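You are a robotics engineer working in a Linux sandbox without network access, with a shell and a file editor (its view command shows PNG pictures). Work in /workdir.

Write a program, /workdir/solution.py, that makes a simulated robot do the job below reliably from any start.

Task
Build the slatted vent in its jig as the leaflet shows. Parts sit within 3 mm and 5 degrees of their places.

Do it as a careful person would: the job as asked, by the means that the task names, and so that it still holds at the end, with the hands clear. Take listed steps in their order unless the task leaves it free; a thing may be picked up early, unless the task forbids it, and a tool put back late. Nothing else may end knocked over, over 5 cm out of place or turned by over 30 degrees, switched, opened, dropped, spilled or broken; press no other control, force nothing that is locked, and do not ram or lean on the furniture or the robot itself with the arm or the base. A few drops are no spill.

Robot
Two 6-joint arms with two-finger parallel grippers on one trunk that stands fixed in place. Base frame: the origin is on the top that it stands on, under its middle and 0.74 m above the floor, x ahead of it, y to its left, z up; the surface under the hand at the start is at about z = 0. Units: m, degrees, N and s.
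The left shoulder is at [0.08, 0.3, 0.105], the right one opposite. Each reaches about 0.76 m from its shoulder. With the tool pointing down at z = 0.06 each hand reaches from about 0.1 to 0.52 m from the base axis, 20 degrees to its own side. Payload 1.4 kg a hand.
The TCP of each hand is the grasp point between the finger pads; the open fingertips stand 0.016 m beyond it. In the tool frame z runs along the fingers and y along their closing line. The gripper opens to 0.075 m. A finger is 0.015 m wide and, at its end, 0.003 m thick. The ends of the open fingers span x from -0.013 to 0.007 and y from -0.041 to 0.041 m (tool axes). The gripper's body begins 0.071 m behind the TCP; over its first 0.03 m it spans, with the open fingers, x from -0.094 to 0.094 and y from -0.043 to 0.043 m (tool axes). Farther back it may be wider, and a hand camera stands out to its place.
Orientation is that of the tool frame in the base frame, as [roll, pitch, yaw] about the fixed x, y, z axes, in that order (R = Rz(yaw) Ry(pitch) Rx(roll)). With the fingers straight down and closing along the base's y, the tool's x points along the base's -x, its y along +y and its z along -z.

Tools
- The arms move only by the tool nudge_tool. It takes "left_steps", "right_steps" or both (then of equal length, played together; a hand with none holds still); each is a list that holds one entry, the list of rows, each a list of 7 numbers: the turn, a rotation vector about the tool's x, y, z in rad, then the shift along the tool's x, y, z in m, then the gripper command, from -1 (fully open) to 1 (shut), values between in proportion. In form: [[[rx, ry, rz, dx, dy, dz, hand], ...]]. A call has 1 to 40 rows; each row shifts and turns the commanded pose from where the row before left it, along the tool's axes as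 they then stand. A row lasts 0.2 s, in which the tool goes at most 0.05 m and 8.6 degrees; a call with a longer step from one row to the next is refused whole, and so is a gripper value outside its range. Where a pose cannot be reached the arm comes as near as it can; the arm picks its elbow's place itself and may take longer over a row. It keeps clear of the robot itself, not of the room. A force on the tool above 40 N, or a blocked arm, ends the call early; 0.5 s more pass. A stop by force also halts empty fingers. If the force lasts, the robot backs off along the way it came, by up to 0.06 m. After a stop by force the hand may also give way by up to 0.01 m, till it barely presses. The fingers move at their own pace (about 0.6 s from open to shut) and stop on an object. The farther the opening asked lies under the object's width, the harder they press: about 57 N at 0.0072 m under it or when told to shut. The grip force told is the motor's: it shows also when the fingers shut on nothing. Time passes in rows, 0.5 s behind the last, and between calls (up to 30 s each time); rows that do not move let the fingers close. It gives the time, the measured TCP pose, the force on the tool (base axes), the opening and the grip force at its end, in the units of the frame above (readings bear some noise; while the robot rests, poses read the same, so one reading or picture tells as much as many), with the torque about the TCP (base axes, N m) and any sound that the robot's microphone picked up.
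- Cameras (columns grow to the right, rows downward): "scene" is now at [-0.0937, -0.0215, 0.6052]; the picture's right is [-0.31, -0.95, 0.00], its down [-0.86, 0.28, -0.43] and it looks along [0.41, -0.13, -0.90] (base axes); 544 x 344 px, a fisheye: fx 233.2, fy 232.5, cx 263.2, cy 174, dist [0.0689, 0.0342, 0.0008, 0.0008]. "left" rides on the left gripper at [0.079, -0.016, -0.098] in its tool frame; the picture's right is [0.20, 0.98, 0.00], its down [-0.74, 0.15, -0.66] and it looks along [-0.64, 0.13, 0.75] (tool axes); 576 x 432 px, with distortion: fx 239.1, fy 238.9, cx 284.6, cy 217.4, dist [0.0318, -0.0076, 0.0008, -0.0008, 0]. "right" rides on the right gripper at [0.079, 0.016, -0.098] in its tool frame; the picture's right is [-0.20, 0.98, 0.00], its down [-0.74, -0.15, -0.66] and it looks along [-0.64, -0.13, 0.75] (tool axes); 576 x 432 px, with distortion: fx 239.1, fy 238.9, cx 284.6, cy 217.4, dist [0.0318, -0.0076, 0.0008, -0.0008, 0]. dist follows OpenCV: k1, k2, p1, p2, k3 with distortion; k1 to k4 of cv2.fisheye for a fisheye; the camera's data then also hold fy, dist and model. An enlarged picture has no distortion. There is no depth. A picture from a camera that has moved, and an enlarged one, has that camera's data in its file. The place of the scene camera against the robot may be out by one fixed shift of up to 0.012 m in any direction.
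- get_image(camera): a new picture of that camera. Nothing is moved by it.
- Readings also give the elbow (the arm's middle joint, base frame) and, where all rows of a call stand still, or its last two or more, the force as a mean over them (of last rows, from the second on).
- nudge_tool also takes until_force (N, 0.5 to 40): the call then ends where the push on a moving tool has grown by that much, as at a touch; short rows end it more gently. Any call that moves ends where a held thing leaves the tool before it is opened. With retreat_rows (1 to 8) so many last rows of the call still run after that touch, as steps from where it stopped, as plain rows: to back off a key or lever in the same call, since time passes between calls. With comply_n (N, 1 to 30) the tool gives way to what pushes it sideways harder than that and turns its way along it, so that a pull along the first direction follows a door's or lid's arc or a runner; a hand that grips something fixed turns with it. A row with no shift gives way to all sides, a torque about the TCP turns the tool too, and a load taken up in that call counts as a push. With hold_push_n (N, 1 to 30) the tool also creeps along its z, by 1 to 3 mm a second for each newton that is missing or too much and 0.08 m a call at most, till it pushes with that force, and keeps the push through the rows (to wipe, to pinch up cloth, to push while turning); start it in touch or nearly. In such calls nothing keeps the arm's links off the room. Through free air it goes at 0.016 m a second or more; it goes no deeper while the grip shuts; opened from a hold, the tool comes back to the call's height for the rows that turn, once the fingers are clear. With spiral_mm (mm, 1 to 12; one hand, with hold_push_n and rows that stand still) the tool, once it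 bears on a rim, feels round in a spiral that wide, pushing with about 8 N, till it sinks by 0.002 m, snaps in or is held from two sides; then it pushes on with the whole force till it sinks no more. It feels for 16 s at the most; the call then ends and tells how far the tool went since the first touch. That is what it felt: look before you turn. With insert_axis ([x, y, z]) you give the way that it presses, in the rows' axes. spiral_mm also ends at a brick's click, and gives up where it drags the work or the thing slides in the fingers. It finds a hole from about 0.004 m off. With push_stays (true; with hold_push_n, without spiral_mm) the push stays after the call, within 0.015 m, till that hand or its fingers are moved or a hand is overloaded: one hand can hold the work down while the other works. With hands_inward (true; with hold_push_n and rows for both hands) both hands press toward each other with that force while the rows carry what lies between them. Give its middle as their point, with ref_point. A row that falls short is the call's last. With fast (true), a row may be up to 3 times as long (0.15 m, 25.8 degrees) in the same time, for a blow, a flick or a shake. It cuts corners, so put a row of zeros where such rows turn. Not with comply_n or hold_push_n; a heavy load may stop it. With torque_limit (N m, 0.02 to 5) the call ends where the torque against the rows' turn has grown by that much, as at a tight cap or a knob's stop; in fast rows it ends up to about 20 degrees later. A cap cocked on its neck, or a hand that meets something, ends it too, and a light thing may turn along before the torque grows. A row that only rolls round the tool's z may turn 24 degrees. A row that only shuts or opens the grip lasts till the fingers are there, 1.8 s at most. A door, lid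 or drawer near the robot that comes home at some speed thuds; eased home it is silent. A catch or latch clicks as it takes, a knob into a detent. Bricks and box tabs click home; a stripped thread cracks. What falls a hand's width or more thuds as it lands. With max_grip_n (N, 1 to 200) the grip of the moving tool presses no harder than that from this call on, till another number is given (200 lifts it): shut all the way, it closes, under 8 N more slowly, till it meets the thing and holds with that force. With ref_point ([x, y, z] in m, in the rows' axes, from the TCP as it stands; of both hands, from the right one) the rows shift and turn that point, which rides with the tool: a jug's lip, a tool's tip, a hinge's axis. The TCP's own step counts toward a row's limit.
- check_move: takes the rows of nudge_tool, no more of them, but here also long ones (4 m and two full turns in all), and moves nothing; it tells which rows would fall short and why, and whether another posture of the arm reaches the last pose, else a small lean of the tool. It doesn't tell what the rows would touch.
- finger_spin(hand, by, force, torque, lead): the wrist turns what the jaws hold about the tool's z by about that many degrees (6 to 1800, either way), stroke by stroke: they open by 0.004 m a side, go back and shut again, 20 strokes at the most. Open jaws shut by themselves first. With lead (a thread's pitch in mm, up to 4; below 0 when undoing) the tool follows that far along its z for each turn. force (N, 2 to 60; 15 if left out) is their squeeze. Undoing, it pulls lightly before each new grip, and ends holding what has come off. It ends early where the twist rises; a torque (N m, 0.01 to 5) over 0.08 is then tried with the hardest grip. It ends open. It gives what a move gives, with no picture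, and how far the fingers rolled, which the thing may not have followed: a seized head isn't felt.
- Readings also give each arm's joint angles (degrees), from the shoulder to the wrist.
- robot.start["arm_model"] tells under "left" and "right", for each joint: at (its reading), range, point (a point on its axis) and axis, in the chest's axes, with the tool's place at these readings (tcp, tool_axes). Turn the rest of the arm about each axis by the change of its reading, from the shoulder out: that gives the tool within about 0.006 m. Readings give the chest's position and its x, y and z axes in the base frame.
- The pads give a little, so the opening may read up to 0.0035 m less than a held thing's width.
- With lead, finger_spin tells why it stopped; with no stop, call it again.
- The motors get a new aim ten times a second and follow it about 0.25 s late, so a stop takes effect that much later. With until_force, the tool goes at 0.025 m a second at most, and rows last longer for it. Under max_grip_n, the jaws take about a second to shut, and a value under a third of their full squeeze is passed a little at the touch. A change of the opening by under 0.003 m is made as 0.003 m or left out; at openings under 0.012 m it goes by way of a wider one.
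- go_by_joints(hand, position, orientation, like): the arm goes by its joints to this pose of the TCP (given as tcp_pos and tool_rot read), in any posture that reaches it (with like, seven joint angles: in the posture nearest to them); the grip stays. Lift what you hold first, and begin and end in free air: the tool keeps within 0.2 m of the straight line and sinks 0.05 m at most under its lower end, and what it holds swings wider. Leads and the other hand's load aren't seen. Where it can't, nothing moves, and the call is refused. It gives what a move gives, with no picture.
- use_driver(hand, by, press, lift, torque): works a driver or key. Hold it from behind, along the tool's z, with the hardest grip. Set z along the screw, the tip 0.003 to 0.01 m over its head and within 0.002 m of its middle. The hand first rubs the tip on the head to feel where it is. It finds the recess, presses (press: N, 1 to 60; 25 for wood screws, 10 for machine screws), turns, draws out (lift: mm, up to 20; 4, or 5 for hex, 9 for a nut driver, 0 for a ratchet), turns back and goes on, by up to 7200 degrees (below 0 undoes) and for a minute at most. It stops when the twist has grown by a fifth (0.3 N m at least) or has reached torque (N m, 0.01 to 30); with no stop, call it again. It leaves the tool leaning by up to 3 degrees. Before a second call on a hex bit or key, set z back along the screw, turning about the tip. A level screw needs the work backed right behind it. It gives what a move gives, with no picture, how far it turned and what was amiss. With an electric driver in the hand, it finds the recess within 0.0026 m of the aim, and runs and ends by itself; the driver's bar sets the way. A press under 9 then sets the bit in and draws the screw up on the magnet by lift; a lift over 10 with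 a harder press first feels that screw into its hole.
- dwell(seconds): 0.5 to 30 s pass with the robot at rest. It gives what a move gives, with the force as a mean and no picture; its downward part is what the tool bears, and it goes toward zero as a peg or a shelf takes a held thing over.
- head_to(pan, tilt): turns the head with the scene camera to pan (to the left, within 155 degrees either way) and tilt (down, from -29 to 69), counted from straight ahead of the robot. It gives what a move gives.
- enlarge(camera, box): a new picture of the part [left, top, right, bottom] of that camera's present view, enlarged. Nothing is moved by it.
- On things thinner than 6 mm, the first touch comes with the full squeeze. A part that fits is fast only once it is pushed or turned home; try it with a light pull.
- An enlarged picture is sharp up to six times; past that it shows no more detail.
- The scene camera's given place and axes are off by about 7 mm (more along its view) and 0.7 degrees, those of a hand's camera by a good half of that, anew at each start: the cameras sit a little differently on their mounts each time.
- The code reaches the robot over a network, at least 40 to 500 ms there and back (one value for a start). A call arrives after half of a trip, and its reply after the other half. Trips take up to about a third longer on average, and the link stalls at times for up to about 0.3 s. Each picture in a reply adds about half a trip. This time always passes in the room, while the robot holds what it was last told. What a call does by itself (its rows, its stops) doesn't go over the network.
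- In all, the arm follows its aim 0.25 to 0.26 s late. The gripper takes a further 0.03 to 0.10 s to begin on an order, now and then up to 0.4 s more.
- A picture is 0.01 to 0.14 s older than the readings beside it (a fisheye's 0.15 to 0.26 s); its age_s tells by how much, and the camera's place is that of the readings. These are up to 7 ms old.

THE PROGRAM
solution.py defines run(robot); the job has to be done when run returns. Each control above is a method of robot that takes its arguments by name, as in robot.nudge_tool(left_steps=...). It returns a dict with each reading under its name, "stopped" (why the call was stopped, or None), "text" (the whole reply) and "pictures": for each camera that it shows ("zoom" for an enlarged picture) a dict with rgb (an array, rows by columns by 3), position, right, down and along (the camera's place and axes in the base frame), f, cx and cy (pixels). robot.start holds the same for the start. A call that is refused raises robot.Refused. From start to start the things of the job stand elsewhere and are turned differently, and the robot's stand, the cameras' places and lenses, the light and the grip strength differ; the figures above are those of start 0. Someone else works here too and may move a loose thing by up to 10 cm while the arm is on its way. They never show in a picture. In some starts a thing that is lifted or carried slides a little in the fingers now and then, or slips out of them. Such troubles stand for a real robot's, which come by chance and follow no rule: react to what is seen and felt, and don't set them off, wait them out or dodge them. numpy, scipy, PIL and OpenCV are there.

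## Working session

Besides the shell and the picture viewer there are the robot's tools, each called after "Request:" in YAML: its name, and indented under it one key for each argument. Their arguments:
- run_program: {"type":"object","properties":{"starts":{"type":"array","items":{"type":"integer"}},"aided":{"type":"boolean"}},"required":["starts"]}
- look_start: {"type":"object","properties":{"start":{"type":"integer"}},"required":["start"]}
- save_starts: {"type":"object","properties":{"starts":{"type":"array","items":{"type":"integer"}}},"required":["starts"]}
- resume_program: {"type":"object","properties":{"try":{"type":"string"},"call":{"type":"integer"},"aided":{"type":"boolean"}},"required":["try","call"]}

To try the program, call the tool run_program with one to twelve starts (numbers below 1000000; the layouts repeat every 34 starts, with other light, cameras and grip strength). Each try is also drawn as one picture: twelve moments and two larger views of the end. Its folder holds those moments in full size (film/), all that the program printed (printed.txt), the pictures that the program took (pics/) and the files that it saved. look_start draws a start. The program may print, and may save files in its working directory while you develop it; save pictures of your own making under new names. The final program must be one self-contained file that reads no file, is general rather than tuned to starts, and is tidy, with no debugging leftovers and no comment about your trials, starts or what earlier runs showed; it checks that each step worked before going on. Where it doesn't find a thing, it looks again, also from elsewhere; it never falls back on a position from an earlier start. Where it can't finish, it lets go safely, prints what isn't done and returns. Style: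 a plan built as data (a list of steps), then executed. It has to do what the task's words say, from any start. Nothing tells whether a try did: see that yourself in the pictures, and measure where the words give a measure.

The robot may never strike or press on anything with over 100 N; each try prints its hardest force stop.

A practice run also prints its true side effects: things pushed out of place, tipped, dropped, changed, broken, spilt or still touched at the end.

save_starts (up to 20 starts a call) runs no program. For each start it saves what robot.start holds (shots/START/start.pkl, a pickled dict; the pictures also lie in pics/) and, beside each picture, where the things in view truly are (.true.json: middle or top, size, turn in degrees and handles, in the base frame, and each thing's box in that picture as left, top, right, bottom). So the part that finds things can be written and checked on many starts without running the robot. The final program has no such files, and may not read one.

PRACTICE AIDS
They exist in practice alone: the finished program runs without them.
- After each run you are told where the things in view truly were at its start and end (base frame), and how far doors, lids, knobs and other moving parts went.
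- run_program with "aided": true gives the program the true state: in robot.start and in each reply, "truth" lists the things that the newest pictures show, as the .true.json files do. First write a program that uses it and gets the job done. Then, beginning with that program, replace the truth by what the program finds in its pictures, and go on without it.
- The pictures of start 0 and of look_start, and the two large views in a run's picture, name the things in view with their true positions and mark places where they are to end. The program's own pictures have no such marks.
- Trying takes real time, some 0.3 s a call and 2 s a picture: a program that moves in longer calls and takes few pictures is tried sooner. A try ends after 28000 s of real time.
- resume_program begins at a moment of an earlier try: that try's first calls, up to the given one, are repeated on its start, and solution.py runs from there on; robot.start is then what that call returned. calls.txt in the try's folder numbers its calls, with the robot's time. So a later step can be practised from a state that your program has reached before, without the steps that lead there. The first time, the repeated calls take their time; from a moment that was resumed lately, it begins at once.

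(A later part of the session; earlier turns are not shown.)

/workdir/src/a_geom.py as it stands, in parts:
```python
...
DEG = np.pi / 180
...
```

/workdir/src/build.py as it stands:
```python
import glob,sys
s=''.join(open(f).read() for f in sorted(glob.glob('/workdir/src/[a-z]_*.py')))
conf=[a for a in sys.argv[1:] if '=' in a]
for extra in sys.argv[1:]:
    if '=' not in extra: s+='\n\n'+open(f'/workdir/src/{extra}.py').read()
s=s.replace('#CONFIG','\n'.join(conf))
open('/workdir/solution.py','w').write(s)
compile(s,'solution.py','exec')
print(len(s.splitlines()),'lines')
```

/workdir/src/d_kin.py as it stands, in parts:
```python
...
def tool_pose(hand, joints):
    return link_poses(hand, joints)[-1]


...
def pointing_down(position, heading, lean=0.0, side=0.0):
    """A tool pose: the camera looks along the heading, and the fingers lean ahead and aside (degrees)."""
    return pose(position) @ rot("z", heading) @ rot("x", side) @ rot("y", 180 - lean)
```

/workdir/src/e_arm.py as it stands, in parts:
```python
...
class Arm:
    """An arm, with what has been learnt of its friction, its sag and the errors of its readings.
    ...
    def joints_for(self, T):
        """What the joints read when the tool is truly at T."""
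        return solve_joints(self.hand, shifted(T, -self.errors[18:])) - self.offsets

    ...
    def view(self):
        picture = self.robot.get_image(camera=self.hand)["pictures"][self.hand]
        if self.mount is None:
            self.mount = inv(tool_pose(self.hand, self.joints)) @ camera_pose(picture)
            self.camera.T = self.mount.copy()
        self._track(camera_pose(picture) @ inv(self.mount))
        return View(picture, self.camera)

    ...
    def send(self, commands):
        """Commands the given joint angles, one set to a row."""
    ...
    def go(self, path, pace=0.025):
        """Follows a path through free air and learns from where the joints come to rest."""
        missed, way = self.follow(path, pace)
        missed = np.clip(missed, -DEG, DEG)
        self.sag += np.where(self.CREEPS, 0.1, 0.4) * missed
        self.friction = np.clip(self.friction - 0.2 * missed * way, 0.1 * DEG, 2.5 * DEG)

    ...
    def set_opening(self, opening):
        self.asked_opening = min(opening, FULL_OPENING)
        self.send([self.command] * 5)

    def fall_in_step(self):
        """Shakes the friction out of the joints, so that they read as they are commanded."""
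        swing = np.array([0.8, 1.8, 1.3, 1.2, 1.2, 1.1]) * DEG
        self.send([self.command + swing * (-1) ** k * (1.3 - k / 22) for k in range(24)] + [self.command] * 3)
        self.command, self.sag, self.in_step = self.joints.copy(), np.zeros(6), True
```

Request:
run_program:
  starts: [3]
  aided: true

```text
start 3: the program ran to its end; ended at 313 s after 181 calls; force stops 0; side effects: none; picture: runs/012_start3/film.png
truly, at the start (base frame, m): near jamb middle [0.388, 0.215, 0.023], turned -4.0 degrees; end board middle [0.427, 0.108, 0.023], turned -9.0 degrees; long facing middle [0.315, 0.335, 0.006], turned 3.0 degrees; short facing middle [0.429, -0.288, 0.006], turned -1.0 degrees; far jamb middle [0.408, 0.261, 0.023], turned 0.0 degrees; end board middle [0.499, 0.1, 0.023], turned -23.0 degrees; long facing middle [0.226, 0.43, 0.006], turned -180.0 degrees; short facing middle [0.499, -0.32, 0.006], turned 9.0 degrees; cedar slat middle [0.288, -0.217, 0.028], turned -90.0 degrees; cedar slat middle [0.288, -0.255, 0.028], turned -90.0 degrees; cedar slat middle [0.288, -0.293, 0.028], turned -90.0 degrees; cedar slat middle [0.288, -0.331, 0.028], turned -90.0 degrees; cedar slat middle [0.288, -0.369, 0.028], turned -90.0 degrees; cedar slat middle [0.288, -0.407, 0.028], turned -90.0 degrees; dowel middle [0.465, -0.073, 0.022], turned -90.0 degrees; dowel middle [0.465, -0.111, 0.022], turned -90.0 degrees
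truly, at the end (base frame, m): near jamb middle [0.243, 0.0, 0.035], turned -90.0 degrees; end board middle [0.427, 0.108, 0.023], turned -9.0 degrees; long facing middle [0.315, 0.335, 0.006], turned 3.0 degrees; short facing middle [0.429, -0.288, 0.006], turned -1.0 degrees; far jamb middle [0.381, 0.0, 0.035], turned -90.0 degrees; end board middle [0.499, 0.1, 0.023], turned -23.0 degrees; long facing middle [0.226, 0.43, 0.006], turned -180.0 degrees; short facing middle [0.499, -0.32, 0.006], turned 9.0 degrees; cedar slat middle [0.288, -0.217, 0.028], turned -90.0 degrees; cedar slat middle [0.288, -0.255, 0.028], turned -90.0 degrees; cedar slat middle [0.288, -0.293, 0.028], turned -90.0 degrees; cedar slat middle [0.288, -0.331, 0.028], turned -90.0 degrees; cedar slat middle [0.288, -0.369, 0.028], turned -90.0 degrees; cedar slat middle [0.288, -0.407, 0.028], turned -90.0 degrees; dowel middle [0.465, -0.035, 0.022], turned -90.0 degrees; dowel middle [0.465, -0.073, 0.022], turned -90.0 degrees
```

```bash
cd /workdir && grep mount runs/012_start3/log.txt; awk '/INSERT/{c++} c==1' runs/012_start3/log.txt | sed 's/est-true.*//; s/  */ /g' | cut -c1-170 | head -62; tail -1 runs/012_start3/log.txt
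```

```text
   6     6 mount [ 77.94 -16.07 -98.4 ] [  0.5  -3.9   0.8| 0.47 -0.60 -0.23]
  14    29 mount [ 79.36  16.05 -98.12] [ -0.3  -1.6  10.7| 0.62  0.08  0.35]
 37 93 INSERT
 38 98 send 16 cmd-read [-0.04 0.12 -0.75 0.85 -0.69 0.07] read [-60.79 27.4 78.54 75.33 1.92 31.03]
 38 98 go l n 3 miss [ 0.04 -0.12 0.75 -0.85 0.69 -0.07]
 39 98 look l inn [ -0.0 0.3 1.7|-0.17 0.13 -0.25] sup 0.63/501 held 0.54/100 [ -2.0 -0.4 -2.7| 0.31 0.74 0.11] seat [ -1.6 0.3 36.3| 0.03 -0.13 0.15] 
 40 101 send 8 cmd-read [ 0.22 -0.19 0.07 0.04 0. 0.17] read [-60.63 27.29 84. 68.97 1.95 31.39]
 40 101 go l n 1 miss [-0.22 0.19 -0.07 -0.04 -0. -0.17]
 42 101 look l inn [ 1.1 0.5 0.5|-0.14 0.28 0.07] sup 0.62/601 held 0.54/196 [ -1.4 -0.2 -3.8| 0.28 0.12 0.01] seat [ 0.3 -1.4 10.6|-1.27 -0.63 -0.24] 
 43 104 send 4 cmd-read [ 0.1 -0.23 0.08 0.34 -0.42 -0.45] read [-60.61 27.33 83.95 69.06 1.9 31.31]
 44 106 send 4 cmd-read [ 0.28 -0.23 0.07 0.26 -0.42 -0.06] read [-60.59 27.32 83.96 69.06 1.9 31.33]
 45 107 send 4 cmd-read [ 0.28 -0.23 0.07 0.27 -0.42 -0.1 ] read [-60.59 27.32 83.96 69.06 1.9 31.33]
 46 109 send 4 cmd-read [ 0.26 -0.21 0.08 0.25 -0.42 -0.12] read [-60.57 27.31 83.96 69.07 1.9 31.35]
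 47 110 send 4 cmd-read [ 0.26 -0.21 0.1 0.19 -0.42 -0.16] read [-60.57 27.3 83.94 69.1 1.9 31.35]
 48 112 send 4 cmd-read [ 0.26 -0.21 0.1 0.15 -0.42 -0.16] read [-60.57 27.3 83.94 69.1 1.9 31.35]
 49 113 send 1 cmd-read [ 0.12 -0.19 0.06 0.06 -0.18 -0.03] read [-60.59 27.28 83.97 69.08 1.9 31.33]
 49 113 creep [-0.02 0. 0. 0.12 -0.21 -0.26] left [ 0.12 0. 0. 0.06 -0.18 -0.03] calls 7
 51 113 look l inn [ 1.0 1.2 -0.0| 0.01 -0.05 -0.02] sup 0.62/600 held 0.54/195 [ -1.3 -0.1 -4.0| 0.20 0.03 -0.03] seat [ 0.7 -1.0 10.5|-1.38 -0.55 -0.18] 
 52 116 send 4 cmd-read [ 0.07 -0.19 0.09 0.29 -0.36 -0.47] read [-60.61 27.29 83.94 69.11 1.9 31.31]
 53 117 send 4 cmd-read [ 0.28 -0.21 0.11 0.22 -0.36 -0.1 ] read [-60.54 27.3 83.92 69.11 1.9 31.28]
 54 119 send 4 cmd-read [ 0.27 -0.19 0.08 0.21 -0.36 -0.06] read [-60.53 27.28 83.95 69.1 1.9 31.29]
 55 120 send 4 cmd-read [ 0.26 -0.2 0.1 0.23 -0.36 -0.08] read [-60.52 27.29 83.94 69.11 1.9 31.3 ]
 56 122 send 4 cmd-read [ 0.25 -0.18 0.07 0.23 -0.36 -0.12] read [-60.51 27.27 83.97 69.1 1.9 31.31]
 57 123 send 4 cmd-read [ 0.24 -0.19 0.09 0.24 -0.36 -0.14] read [-60.5 27.28 83.95 69.11 1.9 31.32]
 58 124 send 1 cmd-read [ 0.1 -0.17 0.05 0.09 -0.13 -0.03] read [-60.52 27.26 83.98 69.1 1.9 31.3 ]
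 58 124 creep [-0.06 0. 0. 0.11 -0.12 -0.24] left [ 0.1 0. 0. 0.09 -0.13 -0.03] calls 7
 60 124 look l inn [ 1.1 1.1 -0.2|-0.02 -0.01 -0.03] sup 0.62/600 held 0.54/196 [ -1.3 -0.1 -4.0| 0.23 0.06 -0.05] seat [ 1.0 -0.6 10.7|-1.36 -0.58 -0.11] 
 61 127 send 4 cmd-read [ 0.03 -0.08 -0.03 0.26 -0.12 -0.34] read [-60.55 27.18 84.06 69.01 1.95 31.27]
 62 129 send 4 cmd-read [ 0.24 -0.09 -0.02 0.38 -0.22 -0.01] read [-60.45 27.19 84.05 69.02 1.95 31.36]
 63 130 send 4 cmd-read [ 0.21 -0.1 -0.01 0.36 -0.22 -0.12] read [-60.44 27.19 84.04 69.02 1.95 31.27]
 64 132 send 4 cmd-read [ 0.17 -0.09 -0.02 0.37 -0.22 0.04] read [-60.42 27.18 84.05 69.01 1.95 31.29]
 65 133 send 4 cmd-read [ 0.13 -0.09 -0.02 0.38 -0.22 0. ] read [-60.42 27.18 84.05 69.01 1.95 31.29]
 66 135 send 4 cmd-read [ 0.08 -0.09 -0.03 0.38 -0.22 -0.05] read [-60.37 27.18 84.06 69.01 1.95 31.35]
 67 136 send 1 cmd-read [ 0.07 -0.1 -0.03 0.14 -0.07 -0.07] read [-60.45 27.19 84.07 69. 1.95 31.36]
 67 136 creep [-0.07 0. 0. 0.06 -0.02 -0.18] left [ 0.07 0. 0. 0.14 -0.07 -0.07] calls 7
 69 136 look l inn [ 1.3 1.1 -0.3|-0.04 0.08 -0.11] sup 0.63/597 held 0.53/196 [ -1.3 -0.1 -4.0| 0.19 0.05 -0.05] seat [ 1.3 -0.3 10.8|-1.37 -0.56 -0.03] 
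 70 139 send 4 cmd-read [-0.15 -0.08 -0.04 0.21 0.03 -0.32] read [-60.4 27.18 84.07 68.97 2.09 31.42]
 71 140 send 4 cmd-read [ 0.03 -0.09 -0.01 0.27 -0.21 -0.13] read [-60.39 27.19 84.05 69.02 1.95 31.33]
 72 142 send 4 cmd-read [ 0.07 -0.1 -0.03 0.21 0.06 0.02] read [-60.45 27.19 84.07 69. 1.95 31.36]
 73 143 send 4 cmd-read [ 0.2 -0.1 -0.03 0.25 0.06 -0.06] read [-60.45 27.19 84.07 69. 1.95 31.36]
 74 145 send 4 cmd-read [ 0.2 -0.1 -0.03 0.25 0.06 -0.06] read [-60.45 27.19 84.07 69. 1.95 31.36]
 75 146 send 4 cmd-read [ 0.2 -0.1 -0.03 0.25 0.06 -0.06] read [-60.45 27.19 84.07 69. 1.95 31.36]
 76 147 send 1 cmd-read [ 0.06 -0.07 -0.05 0.07 0.02 -0.03] read [-60.45 27.17 84.08 69.01 1.95 31.37]
 76 147 creep [-0.09 0. 0. 0.05 0.07 -0.12] left [ 0.06 0. 0. 0.07 0.02 -0.03] calls 7
 78 147 look l inn [ 1.1 1.0 -0.2|-0.05 0.04 -0.10] sup 0.62/596 held 0.53/196 [ -1.3 -0.1 -4.0| 0.19 0.05 -0.07] seat [ 1.4 -0.1 10.8|-1.38 -0.55 -0.02] 
 79 150 send 4 cmd-read [-0.13 -0.01 -0.13 0.16 0.12 -0.26] read [-60.43 27.1 84.17 68.96 2.09 31.39]
 80 152 send 4 cmd-read [ 0.11 -0.06 -0.06 0.21 -0.1 -0.07] read [-60.43 27.16 84.09 69. 1.95 31.39]
 81 153 send 4 cmd-read [ 0.04 -0.04 -0.08 0.15 0.04 -0.04] read [-60.36 27.13 84.12 68.97 2.09 31.36]
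 82 155 send 4 cmd-read [-0. -0.04 -0.07 0.17 -0.1 0.02] read [-60.45 27.13 84.11 69.01 1.95 31.37]
 83 156 send 4 cmd-read [ 0.06 -0.05 -0.12 0.17 0.04 -0.02] read [-60.32 27.14 84.15 68.93 2.09 31.39]
 84 158 send 4 cmd-read [-0.05 -0.05 -0.1 0.29 -0.1 -0.03] read [-60.47 27.15 84.13 68.97 1.95 31.35]
 85 159 send 1 cmd-read [ 0.07 -0.06 -0.08 0.06 0.06 0.01] read [-60.46 27.16 84.12 68.98 1.95 31.36]
 85 159 creep [-0.1 0. 0. 0.04 0.1 -0.12] left [0.07 0. 0. 0.06 0.06 0.01] calls 7
 87 159 look l inn [ 1.1 1.3 -0.5|-0.05 -0.01 -0.10] sup 0.62/595 held 0.53/196 [ -1.2 -0.1 -4.0| 0.17 0.04 -0.08] seat [ 1.6 -0.2 11.0|-1.43 -0.54 0.01] 
 88 163 send 10 cmd-read [ 0.08 2.37 -0.02 -0.08 0.19 0.02] read [-60.47 28.05 84.06 69.12 1.83 31.35]
 88 163 lower 12.1 mm, short 6.2 others [-0.2 0.99 -0.1 0.11 -0.1 -0.13] F[-2. 2. 3.]
 90 163 look l inn [ 1.1 1.4 -0.8|-0.15 -0.06 -0.04] sup 0.62/592 held 0.53/199 [ -1.4 -0.1 -4.0| 0.13 0.89 -0.17] seat [ 1.6 1.4 6.5| 0.27 -0.24 -0.12] 
 91 173 send 40 cmd-read [ 0.09 1.85 0.26 -0.25 0.08 0.13] read [-60.48 28.57 83.78 69.29 1.93 31.24]
 91 173 wiggle 0.4 F[-2. -0. 3.]
 93 173 look l inn [ 0.9 0.6 -0.4|-0.02 0.09 -0.02] sup 0.61/577 held 0.52/192 [ -1.5 -0.1 -3.9| 0.24 1.08 -0.19] seat [ 0.7 1.3 4.8| 0.85 -0.00 -0.08] 
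 94 183 send 40 cmd-read [ 0.09 1.46 0.41 -0.04 -0.14 0.23] read [-60.48 28.95 83.62 69.08 2.16 31.14]
 94 183 wiggle 0.9 F[-2. 3. 2.]
 96 183 look l inn [ 0.5 0.8 -0.2|-0.00 -0.07 -0.07] sup 0.61/549 held 0.51/167 [ -1.5 -0.2 -4.1|-0.25 1.34 -0.24] seat [ 0.3 -0.7 2.3| 0.88 0.72 -0.03] 
 97 186 send 8 cmd-read [ 0.05 0.55 -0. -0.1 -0.18 0.07] read [-60.44 27.24 86.24 66.65 2.14 31.08]
 181   313 END real 213s
```

```bash
cd /workdir && cat > src/x9.py <<'EOF'
np.set_printoptions(precision=2,suppress=True,linewidth=200,floatmode='fixed',sign=' ')
def run(robot):
    L=open('log.txt','w')
    def P(*a): print(*a,file=L,flush=True)
    a=Arm(robot,'left'); a.set_opening(0.03); a.view()
    a.go([a.joints_for(pointing_down((0.33,0.05,0.16),-90,10)),a.joints_for(pointing_down((0.3,0.0,0.11),-90,0))])
    def rd(): a.view(); return a.joints/DEG
    a.fall_in_step(); rd(); a.command=a.joints.copy(); C=np.array([1,0,0,1,1,1.])
    P('A steps')
    base=a.command.copy()
    for s in (0.2,0,-0.4,0,0.6,0,-0.9,0):
        out=[]
        for k in range(3):
            a.send([base+C*s*DEG]*(3 if k==0 else 10)); out.append((rd()-base/DEG)[C>0])
        P(s,*out)
    P('B pulses')
    for s in (0.6,0.9,1.2,1.5,2.0,2.5):
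        for sg in (1,-1):
            a.send([a.joints]*2); q=rd(); a.send([q*DEG+sg*s*DEG]+[q*DEG]*2); P(sg*s,rd()-q)
    P('C dither')
    for amp in (np.array([0.8, 1.8, 1.3, 1.2, 1.2, 1.1]),np.array([1.3, 3, 2, 1.8, 1.8, 1.6])):
      for n in (6,12):
        for s in (0.15,-0.3,0.3,-0.15):
            base=a.command+s*DEG; q=rd()
            a.send([base+amp*DEG*(-1)**k*(1.3-k/n) for k in range(n)]+[base]*2); r=rd(); P(amp[0],n,s,'moved',r-q,'read-cmd',r-base/DEG)
EOF
python3 src/build.py x9
```

```text
1686 lines
```

Request:
run_program:
  starts: [3]

```text
start 3: the program ran to its end; ended at 193 s after 149 calls; force stops 0; side effects: none; picture: runs/013_start3/film.png
truly, at the start (base frame, m): near jamb middle [0.388, 0.215, 0.023], turned -4.0 degrees; end board middle [0.427, 0.108, 0.023], turned -9.0 degrees; long facing middle [0.315, 0.335, 0.006], turned 3.0 degrees; short facing middle [0.429, -0.288, 0.006], turned -1.0 degrees; far jamb middle [0.408, 0.261, 0.023], turned 0.0 degrees; end board middle [0.499, 0.1, 0.023], turned -23.0 degrees; long facing middle [0.226, 0.43, 0.006], turned -180.0 degrees; short facing middle [0.499, -0.32, 0.006], turned 9.0 degrees; cedar slat middle [0.288, -0.217, 0.028], turned -90.0 degrees; cedar slat middle [0.288, -0.255, 0.028], turned -90.0 degrees; cedar slat middle [0.288, -0.293, 0.028], turned -90.0 degrees; cedar slat middle [0.288, -0.331, 0.028], turned -90.0 degrees; cedar slat middle [0.288, -0.369, 0.028], turned -90.0 degrees; cedar slat middle [0.288, -0.407, 0.028], turned -90.0 degrees; dowel middle [0.465, -0.073, 0.022], turned -90.0 degrees; dowel middle [0.465, -0.111, 0.022], turned -90.0 degrees
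truly, at the end (base frame, m): near jamb middle [0.388, 0.215, 0.023], turned -4.0 degrees; end board middle [0.427, 0.108, 0.023], turned -9.0 degrees; short facing middle [0.429, -0.288, 0.006], turned -1.0 degrees; end board middle [0.499, 0.1, 0.023], turned -23.0 degrees; long facing middle [0.226, 0.43, 0.006], turned -180.0 degrees; short facing middle [0.499, -0.32, 0.006], turned 9.0 degrees; cedar slat middle [0.288, -0.217, 0.028], turned -90.0 degrees; cedar slat middle [0.288, -0.255, 0.028], turned -90.0 degrees; cedar slat middle [0.288, -0.293, 0.028], turned -90.0 degrees; cedar slat middle [0.288, -0.331, 0.028], turned -90.0 degrees; cedar slat middle [0.288, -0.369, 0.028], turned -90.0 degrees; cedar slat middle [0.288, -0.407, 0.028], turned -90.0 degrees; dowel middle [0.465, -0.035, 0.022], turned -90.0 degrees; dowel middle [0.465, -0.073, 0.022], turned -90.0 degrees; dowel middle [0.465, -0.111, 0.022], turned -90.0 degrees; dowel middle [0.465, -0.149, 0.022], turned -90.0 degrees
```

```bash
cd /workdir && cat runs/013_start3/log.txt
```

```text
A steps
0.2 [ 0.07 -0.01  0.00  0.01] [ 0.08 -0.02  0.00  0.02] [ 0.07 -0.02  0.00  0.01]
0 [-0.00 -0.01  0.00 -0.00] [ 0.00 -0.03  0.01  0.01] [ 0.00 -0.04  0.01  0.01]
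-0.4 [-0.20  0.03 -0.06 -0.06] [-0.21  0.02 -0.07 -0.06] [-0.22  0.01 -0.07 -0.06]
0 [-0.10  0.10 -0.04 -0.02] [-0.10  0.11 -0.04 -0.02] [-0.10  0.11 -0.04 -0.02]
0.6 [ 0.11  0.07  0.04  0.04] [ 0.13  0.09  0.04  0.05] [ 0.17  0.09  0.05  0.06]
0 [-0.00  0.02  0.01 -0.00] [-0.00  0.02  0.01 -0.00] [-0.00  0.01  0.01 -0.00]
-0.9 [-0.53 -0.56 -0.14 -0.21] [-0.56 -0.58 -0.15 -0.22] [-0.58 -0.59 -0.16 -0.23]
0 [-0.26 -0.36 -0.09 -0.11] [-0.26 -0.34 -0.09 -0.12] [-0.25 -0.33 -0.09 -0.11]
B pulses
0.6 [-0.06  0.05 -0.16  0.19 -0.00 -0.01]
-0.6 [-0.01  0.00 -0.02  0.09 -0.00  0.02]
0.9 [-0.02 -0.04  0.07  0.29 -0.03 -0.02]
-0.9 [-0.01  0.02 -0.05 -0.02 -0.03  0.01]
1.2 [ 0.12 -0.03  0.04  0.26  0.15  0.06]
-1.2 [-0.17  0.08 -0.22 -0.12 -0.12 -0.03]
1.5 [ 0.24 -0.10  0.29  0.04  0.28  0.15]
-1.5 [-0.46  0.00 -0.22 -0.31 -0.34 -0.21]
2.0 [ 0.33  0.04  0.65  0.18  0.53  0.36]
-2.0 [-0.23  0.00 -0.37 -0.48 -0.42 -0.33]
2.5 [ 0.18  0.17  0.79  0.27  0.43  0.62]
-2.5 [-0.35 -0.14 -0.70 -0.51 -0.63 -0.53]
C dither
0.8 6 0.15 moved [ 0.39  0.55  0.99  0.46  0.76  0.70] read-cmd [-0.11  0.26  0.13 -0.10 -0.00  0.04]
0.8 6 -0.3 moved [-0.32 -0.24 -1.01 -0.01 -0.31 -0.29] read-cmd [-0.13  0.32 -0.58  0.19 -0.01  0.05]
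0.8 6 0.3 moved [ 0.45 -0.00  0.69  0.23  0.27  0.30] read-cmd [ 0.02  0.01 -0.16  0.10 -0.04  0.05]
0.8 6 -0.15 moved [-0.20  0.07 -0.07 -0.21 -0.03  0.04] read-cmd [-0.03  0.24 -0.08  0.04  0.08  0.24]
0.8 12 0.15 moved [ 0.18  0.06  0.03  0.19  0.06  0.06] read-cmd [-0.00  0.15 -0.20  0.07 -0.01  0.15]
0.8 12 -0.3 moved [-0.37 -0.34 -0.31 -0.26 -0.34 -0.45] read-cmd [-0.08  0.11 -0.20  0.11 -0.05 -0.01]
0.8 12 0.3 moved [ 0.33  0.28  0.62  0.18  0.34  0.22] read-cmd [-0.05  0.09  0.12 -0.01 -0.01 -0.09]
0.8 12 -0.15 moved [-0.06 -0.13 -0.52 -0.03 -0.13  0.04] read-cmd [ 0.04  0.10 -0.25  0.10  0.01  0.10]
1.3 6 0.15 moved [-0.05 -0.18  0.21  0.21  0.10  0.00] read-cmd [-0.16 -0.23 -0.19  0.17 -0.04 -0.05]
1.3 6 -0.3 moved [-0.36 -0.02 -0.39 -0.29 -0.28 -0.33] read-cmd [-0.22  0.05 -0.28  0.18 -0.03 -0.08]
1.3 6 0.3 moved [ 0.40 -0.02  0.70  0.01  0.21  0.29] read-cmd [-0.13 -0.28  0.13 -0.12 -0.12 -0.08]
1.3 6 -0.15 moved [-0.17  0.05 -0.32 -0.20 -0.13 -0.14] read-cmd [-0.15 -0.06 -0.08 -0.15 -0.10 -0.08]
1.3 12 0.15 moved [-0.04  0.03  0.60  0.01  0.27  0.19] read-cmd [-0.33 -0.16  0.34 -0.29  0.03 -0.02]
1.3 12 -0.3 moved [-0.08 -0.20 -0.77  0.18 -0.34 -0.32] read-cmd [-0.11 -0.07 -0.12  0.19 -0.01 -0.04]
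1.3 12 0.3 moved [ 0.20  0.33  0.43  0.15  0.31  0.23] read-cmd [-0.20 -0.04  0.00  0.04 -0.00 -0.11]
1.3 12 -0.15 moved [-0.24 -0.32  0.04 -0.32 -0.14 -0.13] read-cmd [-0.29 -0.21  0.18 -0.11  0.01 -0.09]
```

```bash
cd /workdir && cat > src/x9.py <<'EOF'
np.set_printoptions(precision=2,suppress=True,linewidth=200,floatmode='fixed',sign=' ')
def run(robot):
    L=open('log.txt','w')
    def P(*a): print(*a,file=L,flush=True)
    a=Arm(robot,'left'); a.set_opening(0.03); a.view()
    a.go([a.joints_for(pointing_down((0.33,0.05,0.16),-90,10)),a.joints_for(pointing_down((0.3,0.0,0.11),-90,0))])
    def rd(): a.view(); return a.joints/DEG
    a.fall_in_step(); rd(); base=a.command.copy(); C=np.array([1,0,0,1,1,1.]); rng=np.random.default_rng(1)
    F=np.array([0.35,1.2,0.7,0.6,0.6,0.6])*DEG
    def trial(name,mask,shape):
        E=[];X=[]
        for k in range(8):
            t=base+rng.uniform(-.3,.3,6)*DEG*mask
            a.send([t+mask*(f*F+d*DEG) for f,d in shape]); q=rd(); E.append(q-t/DEG); X.append(tool_pose('left',q*DEG)[:3,3]-tool_pose('left',t)[:3,3])
        P(name,'mean',np.mean(E,0),'sd',np.std(E,0,ddof=1),'xyz sd',np.std(X,0,ddof=1)*1e3)
    ONE=np.ones(6)
    S1=[(-1,-1),(-1,-1),(1,-.5),(1,0),(1,0),(0,0)]
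    S2=[(-1,-1),(-1,-1),(1,-.8),(1,-.6),(1,-.4),(1,-.2),(1,0),(1,0),(0,0)]
    S3=[(-1,-1),(-1,-1),(1,0),(1,0),(1,0),(0,0)]
    S4=[(0,1.5*(-1)**k*(1.3-k/8)) for k in range(8)]+[(0,0)]
    S5=[(-1,-2),(-1,-2),(1,-1.2),(1,-.6),(1,-.2),(1,0),(1,0),(0,0)]
    for nm,S in (('S1',S1),('S2',S2),('S3',S3),('S4',S4),('S5',S5)): trial(nm+' four',C,S)
    for nm,S in (('S1',S1),('S2',S2),('S5',S5)): trial(nm+' six ',ONE,S)
EOF
python3 src/build.py x9
```

```text
1684 lines
```

Request:
run_program:
  starts: [3]
  aided: true

```text
start 3: the program ran to its end; ended at 186 s after 133 calls; force stops 0; side effects: none; picture: runs/014_start3/film.png
truly, at the start (base frame, m): near jamb middle [0.388, 0.215, 0.023], turned -4.0 degrees; end board middle [0.427, 0.108, 0.023], turned -9.0 degrees; long facing middle [0.315, 0.335, 0.006], turned 3.0 degrees; short facing middle [0.429, -0.288, 0.006], turned -1.0 degrees; far jamb middle [0.408, 0.261, 0.023], turned 0.0 degrees; end board middle [0.499, 0.1, 0.023], turned -23.0 degrees; long facing middle [0.226, 0.43, 0.006], turned -180.0 degrees; short facing middle [0.499, -0.32, 0.006], turned 9.0 degrees; cedar slat middle [0.288, -0.217, 0.028], turned -90.0 degrees; cedar slat middle [0.288, -0.255, 0.028], turned -90.0 degrees; cedar slat middle [0.288, -0.293, 0.028], turned -90.0 degrees; cedar slat middle [0.288, -0.331, 0.028], turned -90.0 degrees; cedar slat middle [0.288, -0.369, 0.028], turned -90.0 degrees; cedar slat middle [0.288, -0.407, 0.028], turned -90.0 degrees; dowel middle [0.465, -0.073, 0.022], turned -90.0 degrees; dowel middle [0.465, -0.111, 0.022], turned -90.0 degrees
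truly, at the end (base frame, m): near jamb middle [0.388, 0.215, 0.023], turned -4.0 degrees; end board middle [0.427, 0.108, 0.023], turned -9.0 degrees; short facing middle [0.429, -0.288, 0.006], turned -1.0 degrees; end board middle [0.499, 0.1, 0.023], turned -23.0 degrees; long facing middle [0.226, 0.43, 0.006], turned -180.0 degrees; short facing middle [0.499, -0.32, 0.006], turned 9.0 degrees; cedar slat middle [0.288, -0.217, 0.028], turned -90.0 degrees; cedar slat middle [0.288, -0.255, 0.028], turned -90.0 degrees; cedar slat middle [0.288, -0.293, 0.028], turned -90.0 degrees; cedar slat middle [0.288, -0.331, 0.028], turned -90.0 degrees; cedar slat middle [0.288, -0.369, 0.028], turned -90.0 degrees; cedar slat middle [0.288, -0.407, 0.028], turned -90.0 degrees; dowel middle [0.465, -0.035, 0.022], turned -90.0 degrees; dowel middle [0.465, -0.073, 0.022], turned -90.0 degrees; dowel middle [0.465, -0.111, 0.022], turned -90.0 degrees; dowel middle [0.465, -0.149, 0.022], turned -90.0 degrees
```

```bash
cd /workdir && cat runs/014_start3/log.txt
```

```text
S1 four mean [ 0.09  0.04 -0.10  0.03 -0.18  0.07] sd [ 0.04  0.02  0.05  0.07  0.08  0.07] xyz sd [ 0.18  0.27  0.12]
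S2 four mean [-0.05  0.02  0.03 -0.02 -0.20  0.10] sd [ 0.05  0.03  0.12  0.14  0.07  0.11] xyz sd [ 0.36  0.33  0.46]
S3 four mean [ 0.03 -0.00  0.48 -0.18 -0.09  0.02] sd [ 0.05  0.06  0.08  0.15  0.08  0.09] xyz sd [ 0.62  0.44  0.12]
S4 four mean [ 0.05 -0.02  0.49 -0.22 -0.02  0.30] sd [ 0.06  0.04  0.06  0.07  0.05  0.06] xyz sd [ 0.37  0.30  0.11]
S5 four mean [-0.03 -0.05  0.45 -0.08 -0.18  0.08] sd [ 0.07  0.03  0.06  0.11  0.12  0.08] xyz sd [ 0.26  0.42  0.18]
S1 six  mean [ 0.05 -0.30  0.78 -0.19 -0.16  0.01] sd [ 0.07  0.17  0.25  0.09  0.09  0.09] xyz sd [ 0.55  0.56  0.53]
S2 six  mean [-0.03 -0.30  1.07 -0.29 -0.14  0.04] sd [ 0.07  0.13  0.21  0.09  0.10  0.06] xyz sd [ 0.49  0.42  0.67]
S5 six  mean [-0.04 -0.54  1.45 -0.39 -0.05  0.04] sd [ 0.04  0.15  0.25  0.13  0.07  0.07] xyz sd [ 0.37  0.51  0.30]
```

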